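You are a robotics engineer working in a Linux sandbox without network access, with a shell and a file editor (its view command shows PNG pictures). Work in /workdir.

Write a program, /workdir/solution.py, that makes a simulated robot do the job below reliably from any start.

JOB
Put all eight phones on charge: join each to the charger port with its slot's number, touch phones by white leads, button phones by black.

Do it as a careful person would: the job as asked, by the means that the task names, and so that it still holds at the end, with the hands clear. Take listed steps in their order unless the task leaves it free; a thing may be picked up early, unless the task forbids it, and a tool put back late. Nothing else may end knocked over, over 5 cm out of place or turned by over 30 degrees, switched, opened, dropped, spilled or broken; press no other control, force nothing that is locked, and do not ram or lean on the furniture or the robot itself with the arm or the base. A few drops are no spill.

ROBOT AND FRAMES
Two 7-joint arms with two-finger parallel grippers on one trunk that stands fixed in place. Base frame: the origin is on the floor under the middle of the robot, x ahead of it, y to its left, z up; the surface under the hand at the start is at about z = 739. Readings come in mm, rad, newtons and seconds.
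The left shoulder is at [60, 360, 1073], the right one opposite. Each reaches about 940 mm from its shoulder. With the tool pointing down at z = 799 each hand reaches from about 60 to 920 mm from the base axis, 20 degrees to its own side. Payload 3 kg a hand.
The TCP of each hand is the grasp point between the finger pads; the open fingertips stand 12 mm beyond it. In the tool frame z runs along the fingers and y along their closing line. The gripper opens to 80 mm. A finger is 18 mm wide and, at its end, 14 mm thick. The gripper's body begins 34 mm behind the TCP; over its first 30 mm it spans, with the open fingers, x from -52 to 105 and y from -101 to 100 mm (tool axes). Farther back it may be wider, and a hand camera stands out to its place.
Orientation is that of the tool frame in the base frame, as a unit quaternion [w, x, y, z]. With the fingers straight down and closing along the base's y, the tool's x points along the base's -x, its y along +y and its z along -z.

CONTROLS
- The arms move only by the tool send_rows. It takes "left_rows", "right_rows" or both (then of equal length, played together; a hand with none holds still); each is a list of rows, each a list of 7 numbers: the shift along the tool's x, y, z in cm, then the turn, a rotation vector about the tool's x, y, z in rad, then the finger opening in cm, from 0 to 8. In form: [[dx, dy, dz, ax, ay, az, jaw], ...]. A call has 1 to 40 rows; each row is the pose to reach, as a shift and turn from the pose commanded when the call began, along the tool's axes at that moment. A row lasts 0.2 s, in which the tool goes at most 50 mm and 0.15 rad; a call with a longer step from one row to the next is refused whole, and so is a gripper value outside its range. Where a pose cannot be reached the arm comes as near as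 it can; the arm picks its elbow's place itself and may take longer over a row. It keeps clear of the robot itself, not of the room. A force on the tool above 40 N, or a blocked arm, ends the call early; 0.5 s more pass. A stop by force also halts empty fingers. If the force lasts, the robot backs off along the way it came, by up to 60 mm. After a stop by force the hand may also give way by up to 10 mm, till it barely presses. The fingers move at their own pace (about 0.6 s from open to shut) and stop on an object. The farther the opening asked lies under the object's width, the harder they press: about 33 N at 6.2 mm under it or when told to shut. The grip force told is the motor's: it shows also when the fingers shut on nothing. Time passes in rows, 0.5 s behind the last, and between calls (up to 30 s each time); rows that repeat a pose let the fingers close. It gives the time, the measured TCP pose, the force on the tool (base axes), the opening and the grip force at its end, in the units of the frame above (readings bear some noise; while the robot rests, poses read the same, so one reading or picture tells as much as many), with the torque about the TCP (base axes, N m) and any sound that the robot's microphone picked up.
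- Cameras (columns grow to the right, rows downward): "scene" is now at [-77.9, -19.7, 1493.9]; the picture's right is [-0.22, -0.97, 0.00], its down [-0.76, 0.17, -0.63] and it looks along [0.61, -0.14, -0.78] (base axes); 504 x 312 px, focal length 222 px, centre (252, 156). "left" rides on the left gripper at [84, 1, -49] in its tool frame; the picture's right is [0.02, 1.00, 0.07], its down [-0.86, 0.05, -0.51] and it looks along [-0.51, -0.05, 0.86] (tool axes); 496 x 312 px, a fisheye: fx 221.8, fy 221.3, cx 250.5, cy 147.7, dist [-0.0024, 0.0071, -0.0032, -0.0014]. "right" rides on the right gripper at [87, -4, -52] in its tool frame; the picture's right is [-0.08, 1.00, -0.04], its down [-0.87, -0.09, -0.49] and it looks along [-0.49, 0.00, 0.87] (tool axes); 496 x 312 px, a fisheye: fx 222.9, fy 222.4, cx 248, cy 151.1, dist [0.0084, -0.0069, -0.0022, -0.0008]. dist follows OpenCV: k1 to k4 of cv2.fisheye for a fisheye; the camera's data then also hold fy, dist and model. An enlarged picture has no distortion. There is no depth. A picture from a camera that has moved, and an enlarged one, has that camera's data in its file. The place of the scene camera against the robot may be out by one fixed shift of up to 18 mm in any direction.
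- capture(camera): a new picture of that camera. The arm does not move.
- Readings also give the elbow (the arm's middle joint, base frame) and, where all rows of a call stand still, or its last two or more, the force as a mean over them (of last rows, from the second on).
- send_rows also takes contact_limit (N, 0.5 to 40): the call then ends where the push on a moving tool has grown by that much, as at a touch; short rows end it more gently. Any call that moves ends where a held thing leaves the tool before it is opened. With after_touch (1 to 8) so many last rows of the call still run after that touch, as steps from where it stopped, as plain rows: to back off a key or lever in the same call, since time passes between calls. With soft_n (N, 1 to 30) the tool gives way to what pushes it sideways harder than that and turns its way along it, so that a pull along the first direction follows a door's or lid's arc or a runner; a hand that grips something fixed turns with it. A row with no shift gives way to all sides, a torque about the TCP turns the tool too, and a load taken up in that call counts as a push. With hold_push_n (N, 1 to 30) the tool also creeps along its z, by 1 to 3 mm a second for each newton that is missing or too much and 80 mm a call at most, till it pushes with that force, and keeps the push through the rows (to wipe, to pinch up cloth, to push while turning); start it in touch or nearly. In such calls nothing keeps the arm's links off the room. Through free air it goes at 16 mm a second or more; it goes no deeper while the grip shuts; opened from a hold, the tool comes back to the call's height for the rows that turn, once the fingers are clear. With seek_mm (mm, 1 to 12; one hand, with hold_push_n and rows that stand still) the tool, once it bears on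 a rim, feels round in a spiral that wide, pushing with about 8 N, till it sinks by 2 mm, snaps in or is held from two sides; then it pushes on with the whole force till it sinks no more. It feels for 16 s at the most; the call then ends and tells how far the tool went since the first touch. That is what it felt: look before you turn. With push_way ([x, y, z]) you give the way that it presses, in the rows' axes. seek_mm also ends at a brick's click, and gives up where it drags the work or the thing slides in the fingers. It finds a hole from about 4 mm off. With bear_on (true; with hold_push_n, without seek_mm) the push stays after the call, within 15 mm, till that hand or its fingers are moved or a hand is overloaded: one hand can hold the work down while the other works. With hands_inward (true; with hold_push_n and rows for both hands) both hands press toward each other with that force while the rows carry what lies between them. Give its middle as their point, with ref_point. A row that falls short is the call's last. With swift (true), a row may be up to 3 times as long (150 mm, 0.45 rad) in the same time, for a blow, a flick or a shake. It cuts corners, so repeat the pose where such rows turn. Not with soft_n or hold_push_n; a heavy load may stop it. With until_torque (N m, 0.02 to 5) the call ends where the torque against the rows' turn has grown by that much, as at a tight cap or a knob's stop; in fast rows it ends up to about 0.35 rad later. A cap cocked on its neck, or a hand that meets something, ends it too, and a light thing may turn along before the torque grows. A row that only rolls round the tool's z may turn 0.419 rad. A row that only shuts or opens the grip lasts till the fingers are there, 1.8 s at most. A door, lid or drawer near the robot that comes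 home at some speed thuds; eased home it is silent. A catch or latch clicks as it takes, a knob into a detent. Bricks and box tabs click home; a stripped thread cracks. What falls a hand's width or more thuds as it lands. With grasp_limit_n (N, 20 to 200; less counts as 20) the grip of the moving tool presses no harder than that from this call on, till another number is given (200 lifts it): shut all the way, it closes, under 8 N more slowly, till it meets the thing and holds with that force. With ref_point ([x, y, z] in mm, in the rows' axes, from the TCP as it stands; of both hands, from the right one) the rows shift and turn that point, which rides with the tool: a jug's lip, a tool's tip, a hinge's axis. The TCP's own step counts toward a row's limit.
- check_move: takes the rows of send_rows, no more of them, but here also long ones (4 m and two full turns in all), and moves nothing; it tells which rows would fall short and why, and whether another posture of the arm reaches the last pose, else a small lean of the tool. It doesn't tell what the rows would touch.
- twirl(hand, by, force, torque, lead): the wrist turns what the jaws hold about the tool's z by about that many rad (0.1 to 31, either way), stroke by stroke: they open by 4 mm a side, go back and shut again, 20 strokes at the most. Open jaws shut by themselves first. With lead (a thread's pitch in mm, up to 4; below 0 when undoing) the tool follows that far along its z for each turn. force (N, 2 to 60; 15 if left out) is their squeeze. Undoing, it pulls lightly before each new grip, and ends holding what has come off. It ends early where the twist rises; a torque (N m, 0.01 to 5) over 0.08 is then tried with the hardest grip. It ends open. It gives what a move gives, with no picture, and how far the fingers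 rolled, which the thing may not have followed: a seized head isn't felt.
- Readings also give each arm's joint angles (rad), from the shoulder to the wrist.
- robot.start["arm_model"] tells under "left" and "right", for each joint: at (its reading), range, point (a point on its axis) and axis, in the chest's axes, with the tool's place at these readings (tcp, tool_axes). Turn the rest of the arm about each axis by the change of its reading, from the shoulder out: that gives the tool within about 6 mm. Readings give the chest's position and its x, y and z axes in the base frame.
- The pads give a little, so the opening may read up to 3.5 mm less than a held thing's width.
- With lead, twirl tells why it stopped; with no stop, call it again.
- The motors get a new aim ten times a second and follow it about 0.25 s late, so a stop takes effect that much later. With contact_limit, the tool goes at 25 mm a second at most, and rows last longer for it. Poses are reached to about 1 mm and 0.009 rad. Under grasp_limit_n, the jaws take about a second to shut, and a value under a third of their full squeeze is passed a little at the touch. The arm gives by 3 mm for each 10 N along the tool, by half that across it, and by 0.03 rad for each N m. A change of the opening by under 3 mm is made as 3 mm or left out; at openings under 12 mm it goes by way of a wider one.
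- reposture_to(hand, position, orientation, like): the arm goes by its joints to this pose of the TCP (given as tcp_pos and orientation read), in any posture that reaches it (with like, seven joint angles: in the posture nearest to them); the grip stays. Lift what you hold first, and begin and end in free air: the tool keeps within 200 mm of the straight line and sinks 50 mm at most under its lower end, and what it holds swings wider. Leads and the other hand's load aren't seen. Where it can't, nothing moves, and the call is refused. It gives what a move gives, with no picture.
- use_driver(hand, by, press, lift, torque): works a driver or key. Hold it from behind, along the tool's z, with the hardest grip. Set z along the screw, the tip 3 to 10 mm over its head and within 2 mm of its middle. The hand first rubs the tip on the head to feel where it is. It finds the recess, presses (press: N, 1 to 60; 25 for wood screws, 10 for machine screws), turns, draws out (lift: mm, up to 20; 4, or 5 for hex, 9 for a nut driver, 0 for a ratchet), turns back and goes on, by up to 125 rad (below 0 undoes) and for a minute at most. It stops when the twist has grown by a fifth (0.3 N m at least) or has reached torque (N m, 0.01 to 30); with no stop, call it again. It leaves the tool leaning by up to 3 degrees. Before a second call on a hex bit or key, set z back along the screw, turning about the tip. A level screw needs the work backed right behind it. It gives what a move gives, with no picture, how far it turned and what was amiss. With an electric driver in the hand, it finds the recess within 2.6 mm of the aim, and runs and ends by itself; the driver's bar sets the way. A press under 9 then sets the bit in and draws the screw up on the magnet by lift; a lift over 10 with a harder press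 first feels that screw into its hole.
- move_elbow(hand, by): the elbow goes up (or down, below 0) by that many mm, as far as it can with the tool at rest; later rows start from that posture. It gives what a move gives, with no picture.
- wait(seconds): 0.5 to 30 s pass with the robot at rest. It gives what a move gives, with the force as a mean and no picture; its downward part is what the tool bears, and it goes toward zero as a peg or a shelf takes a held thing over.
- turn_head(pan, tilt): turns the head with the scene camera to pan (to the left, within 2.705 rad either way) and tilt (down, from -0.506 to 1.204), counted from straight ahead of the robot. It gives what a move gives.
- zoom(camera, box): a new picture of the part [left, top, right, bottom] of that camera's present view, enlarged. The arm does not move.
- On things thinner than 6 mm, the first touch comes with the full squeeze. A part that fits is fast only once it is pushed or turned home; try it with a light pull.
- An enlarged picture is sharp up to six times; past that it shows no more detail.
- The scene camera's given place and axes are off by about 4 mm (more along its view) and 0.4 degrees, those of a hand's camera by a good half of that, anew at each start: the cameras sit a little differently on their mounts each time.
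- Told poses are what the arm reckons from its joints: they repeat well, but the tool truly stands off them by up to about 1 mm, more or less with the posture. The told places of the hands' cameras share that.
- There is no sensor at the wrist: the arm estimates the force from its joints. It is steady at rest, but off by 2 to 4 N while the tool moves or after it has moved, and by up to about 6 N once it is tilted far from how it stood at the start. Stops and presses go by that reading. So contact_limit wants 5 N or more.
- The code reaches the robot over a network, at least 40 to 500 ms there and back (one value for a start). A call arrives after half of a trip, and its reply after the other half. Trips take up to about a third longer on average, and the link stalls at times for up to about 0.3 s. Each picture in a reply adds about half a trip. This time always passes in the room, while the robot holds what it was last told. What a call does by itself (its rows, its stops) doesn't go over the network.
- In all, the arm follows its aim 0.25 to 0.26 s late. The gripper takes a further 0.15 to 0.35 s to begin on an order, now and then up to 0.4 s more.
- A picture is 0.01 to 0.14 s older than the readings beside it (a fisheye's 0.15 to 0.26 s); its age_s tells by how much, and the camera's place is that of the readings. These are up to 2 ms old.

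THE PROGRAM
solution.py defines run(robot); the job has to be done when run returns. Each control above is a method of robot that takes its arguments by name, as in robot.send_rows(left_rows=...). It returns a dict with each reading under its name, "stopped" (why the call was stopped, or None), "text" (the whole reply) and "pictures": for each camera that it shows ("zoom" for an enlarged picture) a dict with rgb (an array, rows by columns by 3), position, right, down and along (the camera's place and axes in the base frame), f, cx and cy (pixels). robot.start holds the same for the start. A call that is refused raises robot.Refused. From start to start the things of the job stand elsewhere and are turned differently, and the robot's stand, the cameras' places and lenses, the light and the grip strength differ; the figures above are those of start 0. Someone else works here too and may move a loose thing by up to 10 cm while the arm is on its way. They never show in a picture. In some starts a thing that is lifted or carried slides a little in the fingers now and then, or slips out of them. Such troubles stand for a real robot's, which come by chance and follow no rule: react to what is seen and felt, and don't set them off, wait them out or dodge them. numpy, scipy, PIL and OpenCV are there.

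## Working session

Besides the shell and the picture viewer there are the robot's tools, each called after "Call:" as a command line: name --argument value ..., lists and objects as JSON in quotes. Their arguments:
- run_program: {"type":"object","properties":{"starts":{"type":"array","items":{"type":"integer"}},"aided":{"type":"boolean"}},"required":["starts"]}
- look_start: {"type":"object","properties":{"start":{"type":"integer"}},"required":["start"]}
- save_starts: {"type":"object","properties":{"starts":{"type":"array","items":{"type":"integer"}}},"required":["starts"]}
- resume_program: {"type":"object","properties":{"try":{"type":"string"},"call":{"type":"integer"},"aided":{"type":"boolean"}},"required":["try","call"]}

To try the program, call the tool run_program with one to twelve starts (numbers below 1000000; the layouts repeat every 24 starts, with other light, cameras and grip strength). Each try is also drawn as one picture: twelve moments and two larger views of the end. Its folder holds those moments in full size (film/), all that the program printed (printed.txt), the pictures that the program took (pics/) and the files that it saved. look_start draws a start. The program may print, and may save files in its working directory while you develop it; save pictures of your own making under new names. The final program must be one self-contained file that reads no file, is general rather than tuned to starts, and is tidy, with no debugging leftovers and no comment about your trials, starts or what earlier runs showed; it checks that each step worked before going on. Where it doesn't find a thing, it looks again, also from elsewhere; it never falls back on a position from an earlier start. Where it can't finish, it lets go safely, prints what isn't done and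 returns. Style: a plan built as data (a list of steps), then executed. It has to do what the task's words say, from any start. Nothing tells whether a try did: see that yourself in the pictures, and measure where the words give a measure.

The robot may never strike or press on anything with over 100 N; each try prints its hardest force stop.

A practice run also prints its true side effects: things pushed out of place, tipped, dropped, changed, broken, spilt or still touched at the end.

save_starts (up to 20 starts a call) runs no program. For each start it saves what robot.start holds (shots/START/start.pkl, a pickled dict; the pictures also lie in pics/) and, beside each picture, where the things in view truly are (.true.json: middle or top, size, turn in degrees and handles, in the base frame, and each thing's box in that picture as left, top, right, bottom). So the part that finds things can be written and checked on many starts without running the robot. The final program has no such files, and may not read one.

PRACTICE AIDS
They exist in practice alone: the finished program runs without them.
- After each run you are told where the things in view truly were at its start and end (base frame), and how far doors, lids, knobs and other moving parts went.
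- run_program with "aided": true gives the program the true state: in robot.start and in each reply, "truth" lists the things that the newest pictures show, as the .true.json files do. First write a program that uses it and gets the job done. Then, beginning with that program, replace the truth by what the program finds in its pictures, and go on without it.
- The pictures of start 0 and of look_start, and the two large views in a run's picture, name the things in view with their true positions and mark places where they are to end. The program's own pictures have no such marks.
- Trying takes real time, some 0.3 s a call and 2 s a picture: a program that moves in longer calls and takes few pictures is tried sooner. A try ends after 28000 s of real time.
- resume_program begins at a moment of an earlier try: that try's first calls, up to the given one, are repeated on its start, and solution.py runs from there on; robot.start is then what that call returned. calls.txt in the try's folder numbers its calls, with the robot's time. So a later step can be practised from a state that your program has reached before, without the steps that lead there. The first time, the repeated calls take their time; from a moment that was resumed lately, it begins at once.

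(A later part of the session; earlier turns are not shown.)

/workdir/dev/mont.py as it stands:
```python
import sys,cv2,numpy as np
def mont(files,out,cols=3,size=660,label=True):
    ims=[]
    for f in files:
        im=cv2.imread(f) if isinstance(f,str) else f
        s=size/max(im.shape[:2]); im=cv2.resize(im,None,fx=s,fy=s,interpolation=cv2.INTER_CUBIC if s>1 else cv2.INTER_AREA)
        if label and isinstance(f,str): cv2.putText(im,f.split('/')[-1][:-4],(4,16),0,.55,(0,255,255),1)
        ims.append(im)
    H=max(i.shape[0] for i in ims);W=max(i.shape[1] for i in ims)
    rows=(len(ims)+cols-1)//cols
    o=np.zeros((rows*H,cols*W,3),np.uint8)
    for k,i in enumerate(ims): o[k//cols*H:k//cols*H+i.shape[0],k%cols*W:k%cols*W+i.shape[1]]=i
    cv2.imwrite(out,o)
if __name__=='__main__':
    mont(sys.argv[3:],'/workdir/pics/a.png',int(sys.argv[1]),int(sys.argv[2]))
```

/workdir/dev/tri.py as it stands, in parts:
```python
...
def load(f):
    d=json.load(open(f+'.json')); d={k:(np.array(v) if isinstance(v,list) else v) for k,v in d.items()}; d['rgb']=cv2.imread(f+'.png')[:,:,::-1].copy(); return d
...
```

Call:
run_program --starts '[0]' --aided true

```text
start 0: the program ran to its end; ended at 71 s after 56 calls; force stops 0; side effects: none; picture: runs/011_start0/film.png
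truly, at the start (base frame, mm): charging lead middle [549.0, 139.0, 741.0]; charger plug middle [525.0, 31.0, 744.0], turned 178.0 degrees; phone plug middle [567.0, 31.0, 743.0], turned 178.0 degrees; charging lead middle [744.0, 25.0, 741.0]; charging lead middle [480.0, -530.0, 742.0]; charger plug middle [473.0, -418.0, 744.0], turned -2.0 degrees; phone plug middle [511.0, -426.0, 743.0], turned -5.0 degrees; charging lead middle [573.0, -573.0, 741.0]; charger plug middle [541.0, -467.0, 744.0], turned 6.0 degrees; phone plug middle [583.0, -464.0, 743.0], turned 6.0 degrees; charging lead middle [382.0, 99.0, 742.0]; charger plug middle [357.0, -9.0, 744.0], turned 178.0 degrees; phone plug middle [399.0, -13.0, 744.0], turned 178.0 degrees; charging lead middle [344.0, 8.0, 741.0]; charger plug middle [359.0, -102.0, 744.0], turned -161.0 degrees; phone plug middle [399.0, -91.0, 744.0], turned -161.0 degrees
truly, at the end (base frame, mm): charging lead middle [549.0, 139.0, 741.0]; charger plug middle [525.0, 31.0, 744.0], turned 178.0 degrees; phone plug middle [567.0, 31.0, 743.0], turned 178.0 degrees; charging lead middle [744.0, 25.0, 741.0]; charger plug middle [682.0, -67.0, 744.0], turned 157.0 degrees; phone plug middle [722.0, -83.0, 743.0], turned 157.0 degrees; charging lead middle [480.0, -530.0, 742.0]; charger plug middle [473.0, -418.0, 744.0], turned -2.0 degrees; phone plug middle [511.0, -426.0, 743.0], turned -5.0 degrees; charging lead middle [573.0, -573.0, 741.0]; charger plug middle [541.0, -467.0, 744.0], turned 6.0 degrees; phone plug middle [583.0, -464.0, 743.0], turned 6.0 degrees; charging lead middle [382.0, 99.0, 742.0]; charger plug middle [357.0, -9.0, 744.0], turned 178.0 degrees; phone plug middle [399.0, -13.0, 744.0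], turned 178.0 degrees; charging lead middle [344.0, 8.0, 741.0]
scene 0.848770022392273 [ 457.62 -216.21  739.  ] [ 0.   0.  -0.1] 0.1518244743347168
right 0.9074006676673889 [ 457.62 -216.21  744.  ] [ 0.    0.   -0.12] 2.83962082862854
  travel 0.9 [-0.23 -0.14  0.52  2.4   0.1   0.87  0.34]
  travel 1.6 [-0.16  0.06  0.5   2.14 -0.35  1.09 -0.99]
  travel 2.2 [-0.18  0.02  0.36  2.2   0.35  0.99  1.23]
  travel 1.6 [-0.02 -0.35  0.29  2.81 -0.87  0.16  1.23]
  travel 2.6 [ 0.2  -0.26 -0.31  2.19 -0.27  1.23 -1.46]
left 0.911694347858429 [ 459.61 -216.42  744.  ] [ 0.   0.  -0.1] 3.9148318767547607
  travel 0.9 [ 0.69  0.71  0.32  1.22 -0.21  1.24  0.9 ]
the left arm finds no way
  travel 1.2 [0.73 0.78 0.11 1.09 0.23 1.2  1.77]
  travel 1.3 [ 1.02  0.44 -0.02  1.77 -0.77  0.68  1.45]
  travel 2.3 [ 0.48  0.3   0.2   1.5  -0.21  1.44 -0.96]
```

```bash
cd /workdir; d=$(ls -d runs/* | tail -1); python3 dev/mont.py 5 390 $(ls $d/pics/*zoom.png | head -19) $(ls $d/pics/*zoom.png | tail -5|head -1)
```

```text
(no output)
```

View /workdir/pics/a.png

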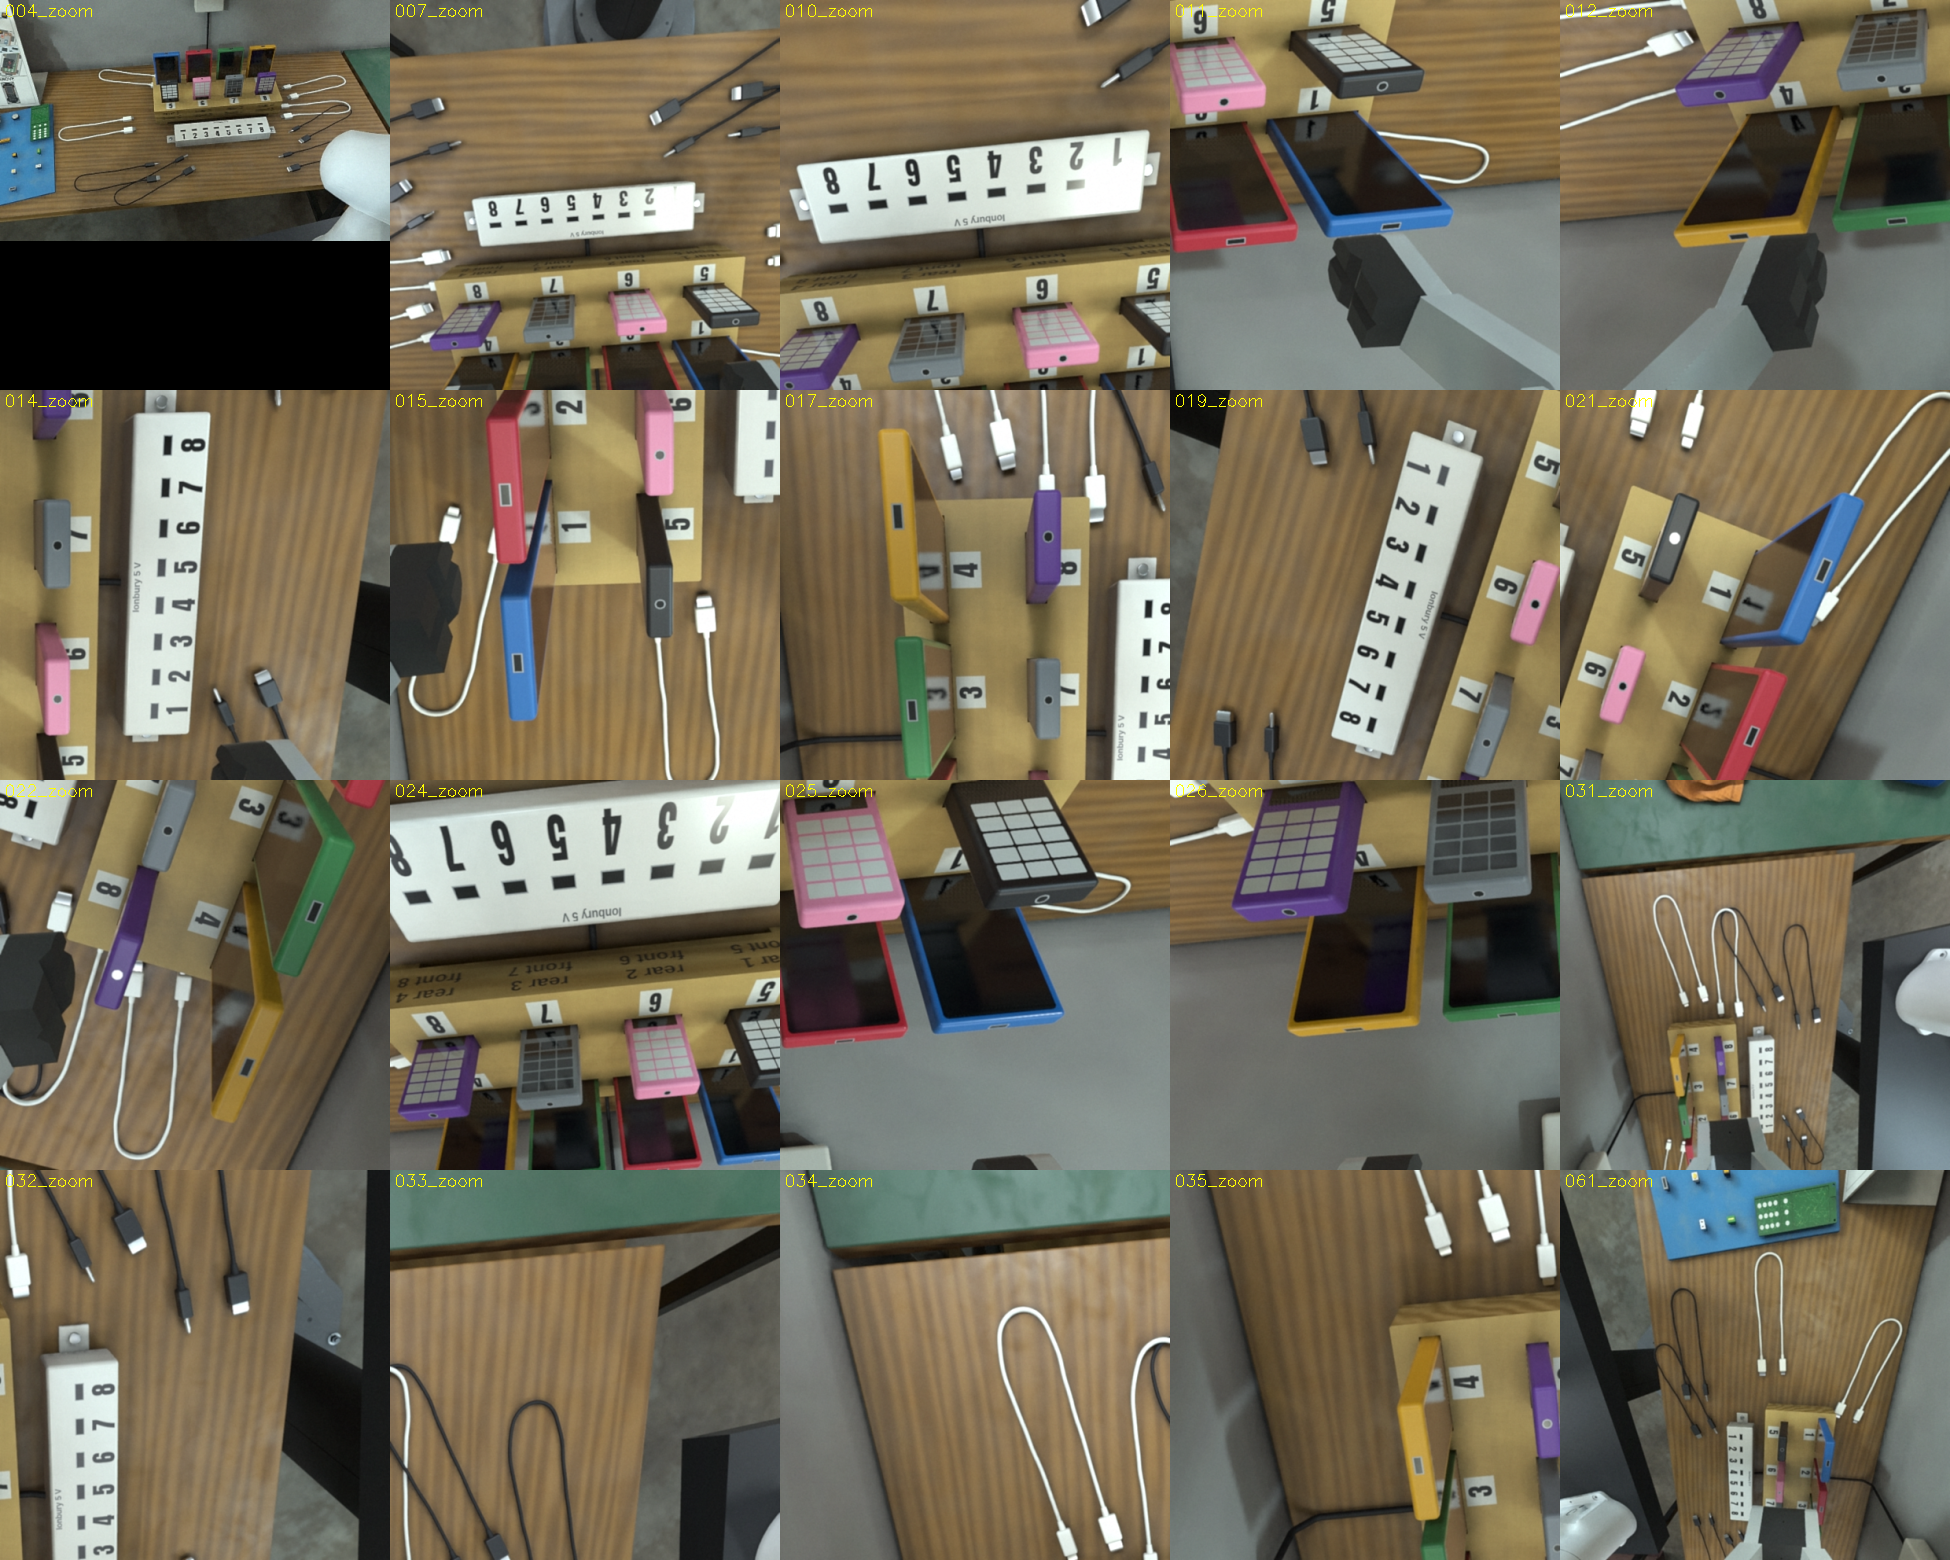

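```bash
cd /workdir && ls && wc -l parts/* dev/* && cat parts/10_head.py parts/20_model.py parts/30_kin.py
```

```text
dev
parts
pics
runs
shots
solution.py
start0
   56 parts/10_head.py
   23 parts/20_model.py
   97 parts/30_kin.py
   69 parts/40_view.py
  193 parts/50_arm.py
   56 dev/base.py
   21 dev/bkin.py
   35 dev/kin.py
    2 dev/last.sh
   15 dev/mont.py
   29 dev/t_collect.py
    8 dev/tri.py
  604 total
"""Put eight phones on charge: each lead goes into its charger port, then into its phone.

Lengths are in mm. Places are given in the bench frame: its origin lies on the bench
under the middle of the charger's ports, x runs toward the rack, y to the left, z up.
"""
from dataclasses import dataclass

import cv2
import numpy as np
from scipy.optimize import least_squares
from scipy.spatial.transform import Rotation

# ---------------------------------------------------------------- geometry

EX, EY, EZ = np.eye(3)
DOWN = np.diag([-1.0, 1.0, -1.0])


def vec(*values):
    return np.array(values, float)


def unit(v):
    return v / (np.linalg.norm(v, axis=-1, keepdims=True) + 1e-12)


def turn(rotvec):
    return Rotation.from_rotvec(rotvec).as_matrix()


def rotvec_of(matrix):
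    return Rotation.from_matrix(matrix).as_rotvec()


def heading(angle):
    return np.stack([np.cos(angle), np.sin(angle), np.zeros_like(angle)], -1)


def attitude(camera_side, lift):
    """Tool axes with the camera toward a heading, raised (or lowered) by an angle."""
    return turn(EZ * (camera_side - np.pi)) @ turn(EY * lift) @ DOWN


def grid(*axes):
    return np.stack(np.meshgrid(*axes, indexing="ij"), -1).astype(float)


def span(half, step):
    count = int(round(half / step))
    return np.arange(-count, count + 1) * float(step)


class Setback(Exception):
    """A step did not work; it may be tried again."""


# ---------------------------------------------------------------- the equipment

BENCH_HEIGHT = 739.0
CHARGER_TOP = 29.0
PORTS = {n: vec(0, 135 - 30 * n, CHARGER_TOP) for n in range(1, 9)}
SOCKETS = {n: vec(162, 225 - 90 * n, 160) if n <= 4 else vec(90, 585 - 90 * n, 126)
           for n in range(1, 9)}

# Boxes (low corner, high corner) that the arms keep out of.
FIXTURES = np.array([
    [[300, -2000, 0], [900, 2000, 2000]],    # wall
    [[255, -60, 150], [900, 60, 320]],       # wall outlet
    [[-31, -128, 0], [25, 128, 30]],         # charger
    [[-14, -144, 0], [10, 144, 7]],          # its screws
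    [[53, -179, 0], [187, 179, 55]],         # rack
    [[82, -161, 0], [98, 161, 127]],         # button phones
    [[155, -174, 0], [169, 174, 161]],       # touch phones
    [[-200, 435, 0], [900, 2000, 25]],       # the neighbour's mat
    [[60, 435, 0], [900, 2000, 350]],        # the neighbour's board
    [[-400, -2000, 0], [900, -540, 90]],     # things on the next table
], float)


# ---------------------------------------------------------------- the arm's shape and reach

def hand_spheres():
    """Rows of x, y, z, radius in the tool frame that cover the gripper behind its fingers."""
    body = [(x, y, z, 5) for y in np.linspace(-97, 97, 17)
            for x, z in ((-14, -39), (14, -39), (-21, -62), (21, -62), (-20, -115), (20, -115))]
    back_box = [(-50, y, z, 2) for y in (-16, 0, 16) for z in (-53, -70, -86)]
    camera = [(93, 0, -63, 20), (68, 0, -78, 9), (48, 0, -88, 9)]
    wrist = [(0, 0, z, 50) for z in (-135, -170, -207, -240)] + [(0, -62, -138, 30)]
    return np.array(body + back_box + camera + wrist, float)


def finger_spheres(jaw):
    return np.array([(x, side * (jaw / 2 + y), z, 2) for side in (-1, 1) for x in (-7, 7)
                     for y, z in ((2, 10), (12, 10), (12, -6), (24, -24))], float)


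HAND = hand_spheres()


def box_gap(centres, radii, boxes):
    """Smallest distance of each set of spheres (..., n, 3) from the boxes."""
    gaps = [np.linalg.norm(np.maximum(np.maximum(low - centres, centres - high), 0), axis=-1)
            for low, high in boxes]
    return (np.min(gaps, 0) - radii).min(-1)


def placed(spheres, position, axes):
    return position[..., None, :] + spheres[:, :3] @ np.swapaxes(axes, -1, -2)


class Linkage:
    """Forward and inverse kinematics of one arm, for many postures at once."""

    FOLD_LIMIT = 2.97   # beyond this the elbow brings the wrist against the shoulder
    LINK_RADII = vec(70, 70, 62, 62, 62, 62, 58, 58, 36, 36, 52, 52)

    def __init__(self, model, chest, frame):
        origin, axes = frame
        self.zero = np.array(model["at"])
        self.low, self.high = np.array(model["range"]).T
        self.high[3] = min(self.high[3], self.FOLD_LIMIT)
        self.points = (np.array(model["point"]) + chest - origin) @ axes
        self.axes = unit(np.array(model["axis"]) @ axes)
        self.tcp = (np.array(model["tcp"]) + chest - origin) @ axes
        self.tool = axes.T @ np.array(model["tool_axes"]).T
        self.cross = [np.cross(np.eye(3), axis) for axis in self.axes]

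    def forward(self, q):
        """TCP, tool axes, joint places and joint axes of the postures q (n, 7)."""
        rot, shift = np.tile(np.eye(3), (len(q), 1, 1)), np.zeros((len(q), 3))
        points, axes = [], []
        for i, cross in enumerate(self.cross):
            points.append(rot @ self.points[i] + shift)
            axes.append(rot @ self.axes[i])
            angle = (q[:, i] - self.zero[i])[:, None, None]
            rot = rot @ (np.eye(3) + np.sin(angle) * cross + (1 - np.cos(angle)) * (cross @ cross))
            shift = points[-1] - rot @ self.points[i]
        return rot @ self.tcp + shift, rot @ self.tool, np.stack(points, 1), np.stack(axes, 1)

    def inverse(self, q, position, tool=None, steps=15, ease=0.0):
        """Postures near q that reach the pose, and which of them do.

        Without tool axes only the place counts; ease draws the joints off their ends.
        """
        weight = 0.0 if tool is None else 0.3
        for step in range(steps):
            tcp, now, points, axes = self.forward(q)
            twist = 0 * tcp if tool is None else rotvec_of(tool @ np.swapaxes(now, 1, 2))
            error = np.hstack([(position - tcp) / 1000, twist * weight])
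            jac_t = np.concatenate([np.cross(axes, tcp[:, None] - points) / 1000, axes * weight], 2)
            jac = np.swapaxes(jac_t, 1, 2)
            drift = np.exp(8 * (self.low - q)) - np.exp(8 * (q - self.high))
            drift *= (ease if step < steps - 6 else 0) / (np.abs(drift).max(1, keepdims=True) + 0.03)
            rest = error[..., None] - jac @ drift[..., None]
            change = drift + (jac_t @ np.linalg.solve(jac @ jac_t + 1e-5 * np.eye(6), rest))[..., 0]
            change /= np.maximum(1, np.abs(change).max(1, keepdims=True) / 0.3)
            q = np.clip(q + change, self.low + 0.01, self.high - 0.01)
        return q, np.linalg.norm(error, axis=1) < 3e-4

    def strain(self, q):
        return (np.exp(6 * (self.low - q)) + np.exp(6 * (q - self.high))).sum(-1)

    def link_centres(self, points, axes):
        """Centres of the spheres that cover the arm from the shoulder to the wrist."""
        shoulder, elbow, wrist = points[:, 1], points[:, 3], points[:, 5]
        fore = axes[:, 4] * np.sign(np.sum(axes[:, 4] * (wrist - elbow), 1, keepdims=True))
        side = axes[:, 5]
        return np.stack([
            shoulder + 60 * axes[:, 1], shoulder - 60 * axes[:, 1],
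            0.6 * shoulder + 0.4 * points[:, 2], 0.3 * shoulder + 0.7 * points[:, 2],
            elbow + 50 * axes[:, 3], elbow - 50 * axes[:, 3],
            wrist - 290 * fore, wrist - 220 * fore,
            wrist - 150 * fore + 70 * side, wrist - 80 * fore + 85 * side,
            wrist + 78 * side, wrist], 1)
```

```bash
cd /workdir && cat parts/40_view.py parts/50_arm.py dev/t_collect.py
```

```text
# ---------------------------------------------------------------- pictures

class View:
    """An undistorted picture whose camera is placed in a given frame."""

    def __init__(self, picture, frame, mount_error=np.zeros(6)):
        origin, axes = frame
        told = np.column_stack([picture["right"], picture["down"], picture["along"]])
        self.picture = picture
        self.axes = axes.T @ told @ turn(mount_error[3:])
        self.place = (picture["position"] + told @ mount_error[:3] - origin) @ axes
        self.focal = picture["f"]
        self.middle = vec(picture["cx"], picture["cy"]) - 0.5
        self.size = vec(*picture["rgb"].shape[1::-1])
        self._smooth = None

    def pixels(self, points):
        seen = (points - self.place) @ self.axes
        return self.middle + self.focal * seen[..., :2] / np.maximum(seen[..., 2:], 1)

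    def shows(self, points, border=1):
        pixels = self.pixels(points)
        return ((pixels >= border) & (pixels <= self.size - 1 - border)).all(-1)

    def at_pixels(self, pixels):
        if self._smooth is None:
            self._smooth = cv2.GaussianBlur(self.picture["rgb"].astype(np.float32), (0, 0), 0.7)
        flat = pixels.reshape(-1, 2).astype(np.float32)
        padded = np.resize(flat, (-(-len(flat) // 1024), 1024, 2))
        colours = cv2.remap(self._smooth, padded, None, cv2.INTER_LINEAR,
                            borderMode=cv2.BORDER_REPLICATE)
        return colours.reshape(-1, 3)[:len(flat)].reshape(*pixels.shape[:-1], 3)

    def colours(self, points):
        return self.at_pixels(self.pixels(points))


def charger_pattern(step):
    """The charger's top from above: white, with dark ports and numbers, on a darker bench."""
    x, y = np.moveaxis(grid(span(42, step), span(150, step)), -1, 0)
    off_port = np.where(np.abs(y) < 120, np.abs(y % 30 - 15), 99)
    pattern = np.where((np.abs(x + 3) < 27) & (np.abs(y) < 127), 1.0, 0.25)
    pattern[(np.abs(x) < 3) & (off_port < 6.5)] = 0.1
    pattern[(np.abs(x + 18) < 9) & (off_port < 4.5)] = 0.4
    return cv2.GaussianBlur(pattern.astype(np.float32), (0, 0), 0.8)


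def match_charger(view, around, reach, yaws, rises, step):
    """Likeness, and the bench frame within the view's frame, of the best match."""
    pattern = charger_pattern(step)
    plane = grid(span(reach[0] + 42, step), span(reach[1] + 150, step), [CHARGER_TOP])[:, :, 0]
    best = (-1.0, None)
    for yaw in yaws:
        axes = turn(EZ * yaw)
        for rise in rises:
            points = plane @ axes.T + around + rise * EZ
            whiteness = view.colours(points).min(-1)
            likeness = cv2.matchTemplate(whiteness, pattern, cv2.TM_CCOEFF_NORMED)
            i, j = np.unravel_index(likeness.argmax(), likeness.shape)
            top = points[i + pattern.shape[0] // 2, j + pattern.shape[1] // 2]
            if likeness[i, j] > best[0] and view.shows(top):
                best = (float(likeness[i, j]), (top - CHARGER_TOP * EZ, axes))
    return best


def nested(outer, inner):
    return outer[0] + outer[1] @ inner[0], outer[1] @ inner[1]


# ---------------------------------------------------------------- moving an arm

BASE = (np.zeros(3), np.eye(3))
PARKED = vec(-0.75, -0.45, 0, 2.25, 0, 1.35, 0)


class Arm:
    """One arm with its camera, commanded in its own estimate of the bench frame."""

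    def __init__(self, robot, name):
        self.robot, self.name = robot, name
        self.side = 1 if name == "left" else -1
        self.other = None
        self.reply = robot.start
        self.jaw = 80.0
        self.mount_error = np.zeros(6)
        self.random = np.random.default_rng(0)
        self.set_frame(BASE)
        self.lens = robot.start["pictures"][name]
        camera = View(self.lens, BASE)
        self.lens_place = (camera.place - self.position) @ self.tool
        self.lens_axes = self.tool.T @ camera.axes

    def set_frame(self, frame):
        start = self.robot.start
        self.frame = frame
        self.linkage = Linkage(start["arm_model"][self.name], vec(*start["chest position"]), frame)
        self.position, self.tool = self.measured()

    def reading(self, what):
        return np.array(self.reply[f"{self.name}_{what}"], float)

    def measured(self):
        origin, axes = self.frame
        tool = Rotation.from_quat(np.roll(self.reading("orientation"), -1)).as_matrix()
        return (self.reading("tcp_pos") - origin) @ axes, axes.T @ tool

    @property
    def joints(self):
        return self.reading("joint angles")

    @property
    def force(self):
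        return self.reading("contact_force") @ self.frame[1]

    def look(self, point, radius):
        """An enlarged view of the surroundings of a point."""
        seen = ((point - self.position) @ self.tool - self.lens_place) @ self.lens_axes
        off_axis = np.arctan2(np.hypot(*seen[:2]), seen[2])
        pixel = vec(self.lens["cx"], self.lens["cy"]) + self.lens["f"] * off_axis * unit(seen[:2])
        half = self.lens["f"] * np.arctan(radius / np.linalg.norm(seen))
        size = vec(*self.lens["rgb"].shape[1::-1])
        box = np.r_[np.clip(pixel - half, 0, size - 30), np.clip(pixel + half, 30, size)]
        reply = self.robot.zoom(camera=self.name, box=[int(round(v)) for v in box])
        return View(reply["pictures"]["zoom"], self.frame, self.mount_error)

    def glide(self, *places, tool=None, jaw=None, pace=20.0, rest=0, **options):
        """Go straight through the places, at so many mm a row; False if stopped on the way."""
        tool = self.tool if tool is None else tool
        self.jaw = self.jaw if jaw is None else jaw
        twist = rotvec_of(self.tool.T @ tool)
        track = [self.position]
        for place, step in zip(places or [self.position], np.resize(pace, len(places) or 1)):
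            count = max(1, np.linalg.norm(place - track[-1]) / step, np.linalg.norm(twist) / 0.12)
            track += list(np.linspace(track[-1], place, int(np.ceil(count)) + 1)[1:])
        shares = np.linspace(0, 1, len(track))
        rows = [[*((place - self.position) @ self.tool / 10), *(twist * share), self.jaw / 10]
                for place, share in zip(track[1:], shares[1:])]
        rows = np.array(rows + rows[-1:] * rest)
        rows = rows[np.unique(np.linspace(len(rows) - 1, 0, 40).round().astype(int))]
        self.reply = self.robot.send_rows(**{f"{self.name}_rows": rows.tolist()}, **options)
        arrived = not self.reply["stopped"] and "out of reach" not in self.reply["text"]
        self.position, self.tool = (track[-1], tool) if arrived else self.measured()
        return arrived

    def swing(self, q, pose=None):
        """Go by the joints to a posture; False if refused or stopped."""
        position, tool = pose or [part[0] for part in self.linkage.forward(q[None])[:2]]
        origin, axes = self.frame
        quaternion = np.roll(Rotation.from_matrix(axes @ tool).as_quat(), 1)
        try:
            self.reply = self.robot.reposture_to(
                hand=self.name, position=(origin + axes @ position).tolist(),
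                orientation=quaternion.tolist(), like=q.tolist())
        except self.robot.Refused:
            return False
        self.position, self.tool = self.measured() if self.reply["stopped"] else (position, tool)
        return not self.reply["stopped"]

    def spheres(self, q):
        tcp, tool, points, axes = self.linkage.forward(q)
        hand = np.vstack([HAND, finger_spheres(self.jaw)])
        centres = np.concatenate([self.linkage.link_centres(points, axes), placed(hand, tcp, tool)], 1)
        return centres, np.r_[Linkage.LINK_RADII, hand[:, 3]]

    def room(self, q, boxes):
        """For each posture, its gap to the bench, the boxes and the rest of the robot."""
        centres, radii = self.spheres(q)
        links = len(Linkage.LINK_RADII)
        padded = radii + 10 * (np.arange(len(radii)) < links)
        gap = np.minimum(box_gap(centres, padded, boxes), (centres[..., 2] - padded).min(1) + 3)
        origin, axes = self.frame
        posts = [((vec(-150, 0, z) - origin) @ axes, 35) for z in range(800, 1500, 60)]
        posts += [((vec(-105, 0, 1490) - origin) @ axes, 70)]
        posts += [(arm.linkage.points[0] - drop * EZ, 75)
                  for arm in (self, self.other) for drop in (0, 80, 160, 240, 320)]
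        others, other_radii = self.other.spheres(self.other.joints[None])
        posts += [(c, r + 30) for c, r in zip(others[0], other_radii) if r > 15]
        for centre, radius in posts:
            apart = np.linalg.norm(centres[:, 4:] - centre, axis=-1) - radii[4:] - radius
            gap = np.minimum(gap, apart.min(1) + 15)
        return gap

    def postures(self, poses, near, boxes=FIXTURES):
        """Postures (n, poses, 7) that lead straight through the poses, the handiest first."""
        linkage = self.linkage
        seeds = np.vstack([near, near + self.random.normal(0, 0.7, (24, 7)),
                           self.random.uniform(linkage.low, linkage.high, (70, 7))])
        q, good = linkage.inverse(np.clip(seeds, linkage.low, linkage.high), *poses[-1], 45, 0.1)
        chain = [q[good]]
        good = np.ones(good.sum(), bool)
        if not good.any():
            return np.zeros((0, len(poses), 7))
        for pose in poses[-2::-1]:
            q, reached = linkage.inverse(chain[0], *pose)
            good &= reached & (np.abs(q - chain[0]).max(1) < 0.9)
            chain.insert(0, q)
        for q in chain:
            good &= self.room(q, boxes) > 0
        chain = np.stack(chain, 1)[good]
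        cost = np.linalg.norm(chain[:, 0] - near, axis=1) + 2 * linkage.strain(chain).max(1, initial=0)
        kept = []
        for option in chain[np.argsort(cost)]:
            if all(np.abs(option[0] - earlier[0]).max() > 0.35 for earlier in kept):
                kept.append(option)
        return np.array(kept).reshape(-1, len(poses), 7)

    def route(self, goal, via, boxes, bulge):
        """A few postures that lead to the goal with the TCP passing the given places."""
        linkage = self.linkage
        ends = np.array([self.joints, goal])
        tips = linkage.forward(ends)[0]
        corners = np.vstack([tips[0], *via, tips[1]])
        run = np.r_[0, np.cumsum(np.linalg.norm(np.diff(corners, axis=0), axis=1) + 1)]
        share = np.linspace(0, 1, 31)
        track = np.column_stack([np.interp(share * run[-1], run, c) for c in corners.T])
        eased = (share + share * share * (3 - 2 * share))[:, None] / 2
        q = ends[0] + eased * (ends[1] - ends[0]) + np.sin(np.pi * eased) * bulge
        q, _ = linkage.inverse(q, track, None, 12)
        q[[0, -1]] = ends
        end_room = self.room(ends, boxes)
        needed = np.minimum(20, np.minimum(end_room[0] - 3 + 100 * share,
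                                           end_room[1] - 3 + 100 * (1 - share)))

        def direct(i, j):
            between = np.linspace(q[i], q[j], 2 * (j - i) + 1)
            index = np.linspace(i, j, len(between))
            tcp, tool = linkage.forward(between)[:2]
            stray = np.linalg.norm(tcp[:, None] - track[i:j + 1], axis=-1).min(1).max()
            return (stray < 45 and tool[:, 2, 2].max() < -0.3
                    and tcp[:, 2].min() > tcp[[0, -1], 2].min() - 25
                    and (self.room(between, boxes) >= np.interp(index, range(31), needed)).all())

        if (self.room(q, boxes) < needed).any() or np.abs(np.diff(q, axis=0)).max() > 0.6:
            return None
        stops = [0]
        while stops[-1] < 30:
            ahead = sorted({min(30, stops[-1] + n) for n in (30, 20, 15, 10, 6, 3, 1)}, reverse=True)
            stop = next((j for j in ahead if direct(stops[-1], j)), None)
            if stop is None:
                return None
            stops.append(stop)
        return q[stops[1:]]

    def travel(self, poses, via=(), boxes=FIXTURES, options=None):
        """Go through free air to the first pose, in a posture that suits the later ones."""
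        if options is None:
            options = self.postures(poses, self.joints)
        for attempt in range(8):
            for goal in options[:1 + attempt, 0]:
                middle = (self.position + poses[0][0]) / 2
                detour = [middle + vec(-15, 0, 30) * min(attempt, 4)]
                bulge = self.random.normal(0, 0.5, 7) * (attempt > 2)
                way = self.route(goal, list(via) or detour, boxes, bulge)
                if way is None:
                    continue
                if all(self.swing(q) for q in way[:-1]) and self.swing(goal, poses[0]):
                    return
                if self.reply["stopped"]:
                    raise Setback(f"the {self.name} arm met something on its way")
        raise Setback(f"the {self.name} arm finds no way")


def run(robot):
    import time
    np.set_printoptions(precision=2,suppress=True,linewidth=160)
    L,R=Arm(robot,'left'),Arm(robot,'right'); L.other,R.other=R,L
    for a in (L,R): a.swing(PARKED)
    v=View(robot.zoom(camera='scene',box=[126,78,378,234])['pictures']['zoom'],BASE)
    t=time.time()
    s,fr=match_charger(v,vec(500,-100,BENCH_HEIGHT),(220,400),np.radians(span(24,3)),[0],3)
    print('scene',s,fr[0],rotvec_of(fr[1]),time.time()-t)
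    for a in (L,R): a.set_frame(fr)
    for a in (R,L):
        t=time.time()
        a.travel([(vec(20,0,290),attitude(np.pi,.2))])
        v=a.look(vec(0,0,29),190)
        s,f2=match_charger(v,np.zeros(3),(50,50),np.radians(span(4,1)),span(20,5),2)
        fr=nested(a.frame,f2); a.set_frame(fr); a.other.set_frame(fr); print(a.name,s,fr[0],rotvec_of(fr[1]),time.time()-t)
        for p,T in [(vec(60,0,260),attitude(np.pi,0)),(vec(110,0,270),attitude(a.side*1.5,.3)),(vec(110,0,270),attitude(-a.side*2.0,.3)),(vec(20,0,250),attitude(np.pi,-.6))]:
            t=time.time()
            try: a.travel([(p,T)])
            except Setback as e: print(e); continue
            print('  travel %.1f'%(time.time()-t),a.joints)
            a.look(vec(0,0,29),130); a.look(vec(126,90,143),85); a.look(vec(126,-90,143),85)
        t=time.time()
        a.travel([(vec(100,a.side*230,390),attitude(a.side*np.pi/2,.17))]); print('  travel %.1f'%(time.time()-t),a.joints)
        a.glide(jaw=0)
        a.look(vec(50,a.side*250,0),330)
        for x,y in [(-80,110),(-80,350),(190,350),(210,130)]: a.look(vec(x,a.side*y,0),140)
        a.glide(jaw=80)
        a.swing(PARKED)
```

View /workdir/start0/pics/000_scene.png

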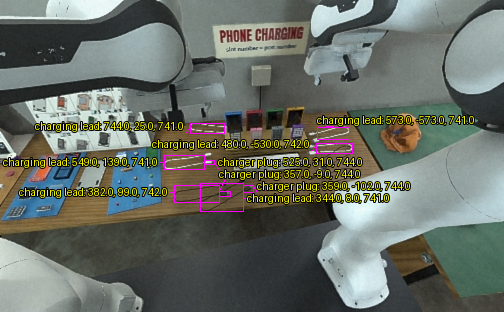

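```bash
cd /workdir && ls runs runs/011_start0 runs/011_start0/pics && cat dev/mont.py dev/last.sh dev/tri.py && cat runs/011_start0/printed.txt && ls shots/0 shots/0/pics && python3 -c "
import json;d=json.load(open('shots/0/pics/000_scene.true.json'));print(json.dumps(d)[:3000])"
```

```text
runs:
002_start1
003_start0
004_start0
005_start0
006_start0
007_start0
008_start0
010_start2
010_start3
011_start0

runs/011_start0:
calls.txt
film
film.png
pics
printed.txt
solution.py

runs/011_start0/pics:
000_left.json
000_left.png
000_right.json
000_right.png
000_scene.json
000_scene.png
004_zoom.json
004_zoom.png
007_zoom.json
007_zoom.png
010_zoom.json
010_zoom.png
011_zoom.json
011_zoom.png
012_zoom.json
012_zoom.png
014_zoom.json
014_zoom.png
015_zoom.json
015_zoom.png
017_zoom.json
017_zoom.png
019_zoom.json
019_zoom.png
021_zoom.json
021_zoom.png
022_zoom.json
022_zoom.png
024_zoom.json
024_zoom.png
025_zoom.json
025_zoom.png
026_zoom.json
026_zoom.png
031_zoom.json
031_zoom.png
032_zoom.json
032_zoom.png
033_zoom.json
033_zoom.png
034_zoom.json
034_zoom.png
035_zoom.json
035_zoom.png
043_zoom.json
043_zoom.png
045_zoom.json
045_zoom.png
046_zoom.json
046_zoom.png
047_zoom.json
047_zoom.png
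050_zoom.json
050_zoom.png
051_zoom.json
051_zoom.png
052_zoom.json
052_zoom.png
054_zoom.json
054_zoom.png
055_zoom.json
055_zoom.png
056_zoom.json
056_zoom.png
061_zoom.json
061_zoom.png
062_zoom.json
062_zoom.png
063_zoom.json
063_zoom.png
064_zoom.json
064_zoom.png
065_zoom.json
065_zoom.png
import sys,cv2,numpy as np
def mont(files,out,cols=3,size=660,label=True):
    ims=[]
    for f in files:
        im=cv2.imread(f) if isinstance(f,str) else f
        s=size/max(im.shape[:2]); im=cv2.resize(im,None,fx=s,fy=s,interpolation=cv2.INTER_CUBIC if s>1 else cv2.INTER_AREA)
        if label and isinstance(f,str): cv2.putText(im,f.split('/')[-1][:-4],(4,16),0,.55,(0,255,255),1)
        ims.append(im)
    H=max(i.shape[0] for i in ims);W=max(i.shape[1] for i in ims)
    rows=(len(ims)+cols-1)//cols
    o=np.zeros((rows*H,cols*W,3),np.uint8)
    for k,i in enumerate(ims): o[k//cols*H:k//cols*H+i.shape[0],k%cols*W:k%cols*W+i.shape[1]]=i
    cv2.imwrite(out,o)
if __name__=='__main__':
    mont(sys.argv[3:],'/workdir/pics/a.png',int(sys.argv[1]),int(sys.argv[2]))
#!/bin/bash
cd /workdir; d=$(ls -d runs/* | tail -1); python3 dev/mont.py ${1:-3} ${2:-500} $(ls $d/pics/*zoom.png | tail -${3:-12})
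import json,numpy as np,cv2
def load(f):
    d=json.load(open(f+'.json')); d={k:(np.array(v) if isinstance(v,list) else v) for k,v in d.items()}; d['rgb']=cv2.imread(f+'.png')[:,:,::-1].copy(); return d
def ray(p,u,v):
    d=p['right']*(u-p['cx'])/p['f']+p['down']*(v-p['cy'])/p['f']+p['along']; return p['position'],d/np.linalg.norm(d)
def tri(*rs):
    A=sum(np.eye(3)-np.outer(d,d) for o,d in rs); b=sum((np.eye(3)-np.outer(d,d))@o for o,d in rs); return np.linalg.solve(A,b)
def onz(r,z): o,d=r; return o+d*(z-o[2])/d[2]
scene 0.848770022392273 [ 457.62 -216.21  739.  ] [ 0.   0.  -0.1] 0.1518244743347168
right 0.9074006676673889 [ 457.62 -216.21  744.  ] [ 0.    0.   -0.12] 2.83962082862854
  travel 0.9 [-0.23 -0.14  0.52  2.4   0.1   0.87  0.34]
  travel 1.6 [-0.16  0.06  0.5   2.14 -0.35  1.09 -0.99]
  travel 2.2 [-0.18  0.02  0.36  2.2   0.35  0.99  1.23]
  travel 1.6 [-0.02 -0.35  0.29  2.81 -0.87  0.16  1.23]
  travel 2.6 [ 0.2  -0.26 -0.31  2.19 -0.27  1.23 -1.46]
left 0.911694347858429 [ 459.61 -216.42  744.  ] [ 0.   0.  -0.1] 3.9148318767547607
  travel 0.9 [ 0.69  0.71  0.32  1.22 -0.21  1.24  0.9 ]
the left arm finds no way
  travel 1.2 [0.73 0.78 0.11 1.09 0.23 1.2  1.77]
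  travel 1.3 [ 1.02  0.44 -0.02  1.77 -0.77  0.68  1.45]
  travel 2.3 [ 0.48  0.3   0.2   1.5  -0.21  1.44 -0.96]
shots/0:
pics
start.pkl

shots/0/pics:
000_left.json
000_left.png
000_left.true.json
000_right.json
000_right.png
000_right.true.json
000_scene.json
000_scene.png
000_scene.true.json
{"time_s": 0.0, "things": [{"name": "charging lead", "centre": [549.0, 139.0, 741.0], "corners": [[539.0, 214.0, 741.0], [525.0, 51.0, 744.0], [567.0, 49.0, 743.0], [569.0, 213.0, 741.0]], "top_z": 744.0, "box": [164, 155, 204, 169]}, {"name": "charger plug", "centre": [525.0, 31.0, 744.0], "size": [16.0, 9.0, 41.0], "yaw": 178.0, "tilt": 90, "foot_top_z": [739.0, 748.0], "box": [204, 160, 214, 164]}, {"name": "phone plug", "centre": [567.0, 31.0, 743.0], "size": [12.0, 8.0, 38.0], "yaw": 178.0, "tilt": 90, "foot_top_z": [739.0, 747.0]}, {"name": "charging lead", "centre": [744.0, 25.0, 741.0], "corners": [[690.0, -49.0, 744.0], [729.0, -66.0, 743.0], [790.0, 86.0, 741.0], [762.0, 98.0, 741.0]], "top_z": 744.0, "box": [190, 123, 224, 133]}, {"name": "charging lead", "centre": [480.0, -530.0, 742.0], "corners": [[472.0, -438.0, 744.0], [453.0, -600.0, 744.0], [482.0, -605.0, 743.0], [509.0, -444.0, 743.0]], "top_z": 744.0, "box": [316, 143, 352, 153]}, {"name": "charger plug", "centre": [473.0, -418.0, 744.0], "size": [16.0, 9.0, 41.0], "yaw": -2.0, "tilt": 90, "foot_top_z": [739.0, 748.0]}, {"name": "phone plug", "centre": [511.0, -426.0, 743.0], "size": [12.0, 8.0, 38.0], "yaw": -5.0, "tilt": 90, "foot_top_z": [739.0, 747.0]}, {"name": "charging lead", "centre": [573.0, -573.0, 741.0], "corners": [[543.0, -486.0, 744.0], [563.0, -648.0, 741.0], [592.0, -645.0, 741.0], [585.0, -482.0, 743.0]], "top_z": 744.0, "box": [317, 127, 349, 139]}, {"name": "charger plug", "centre": [541.0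, -467.0, 744.0], "size": [16.0, 9.0, 41.0], "yaw": 6.0, "tilt": 90, "foot_top_z": [739.0, 748.0]}, {"name": "phone plug", "centre": [583.0, -464.0, 743.0], "size": [12.0, 8.0, 38.0], "yaw": 6.0, "tilt": 90, "foot_top_z": [739.0, 747.0]}, {"name": "charging lead", "centre": [382.0, 99.0, 742.0], "corners": [[373.0, 173.0, 741.0], [357.0, 10.0, 744.0], [400.0, 9.0, 744.0], [403.0, 172.0, 741.0]], "top_z": 745.0, "box": [174, 185, 219, 202]}, {"name": "charger plug", "centre": [357.0, -9.0, 744.0], "size": [16.0, 9.0, 41.0], "yaw": 178.0, "tilt": 88, "foot_top_z": [739.0, 749.0], "box": [219, 191, 230, 196]}, {"name": "phone plug", "centre": [399.0, -13.0, 744.0], "size": [10.0, 10.0, 46.0], "yaw": 178.0, "tilt": 90, "foot_top_z": [739.0, 749.0]}, {"name": "charging lead", "centre": [344.0, 8.0, 741.0], "corners": [[307.0, 74.0, 741.0], [353.0, -84.0, 744.0], [392.0, -70.0, 744.0], [336.0, 84.0, 741.0]], "top_z": 744.0, "box": [200, 183, 243, 211]}, {"name": "charger plug", "centre": [359.0, -102.0, 744.0], "size": [16.0, 9.0, 41.0], "yaw": -161.0, "tilt": 90, "foot_top_z": [739.0, 748.0], "box": [243, 185, 253, 192]}, {"name": "phone plug", "centre": [399.0, -91.0, 744.0], "size": [10.0, 10.0, 46.0], "yaw": -161.0, "tilt": 90, "foot_top_z": [739.0, 749.0]}]}
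```

```bash
cd /workdir && d=runs/011_start0/pics; python3 dev/mont.py 3 640 $d/004_zoom.png $d/007_zoom.png $d/031_zoom.png $d/061_zoom.png $d/062_zoom.png $d/065_zoom.png
```

```text
(no output)
```

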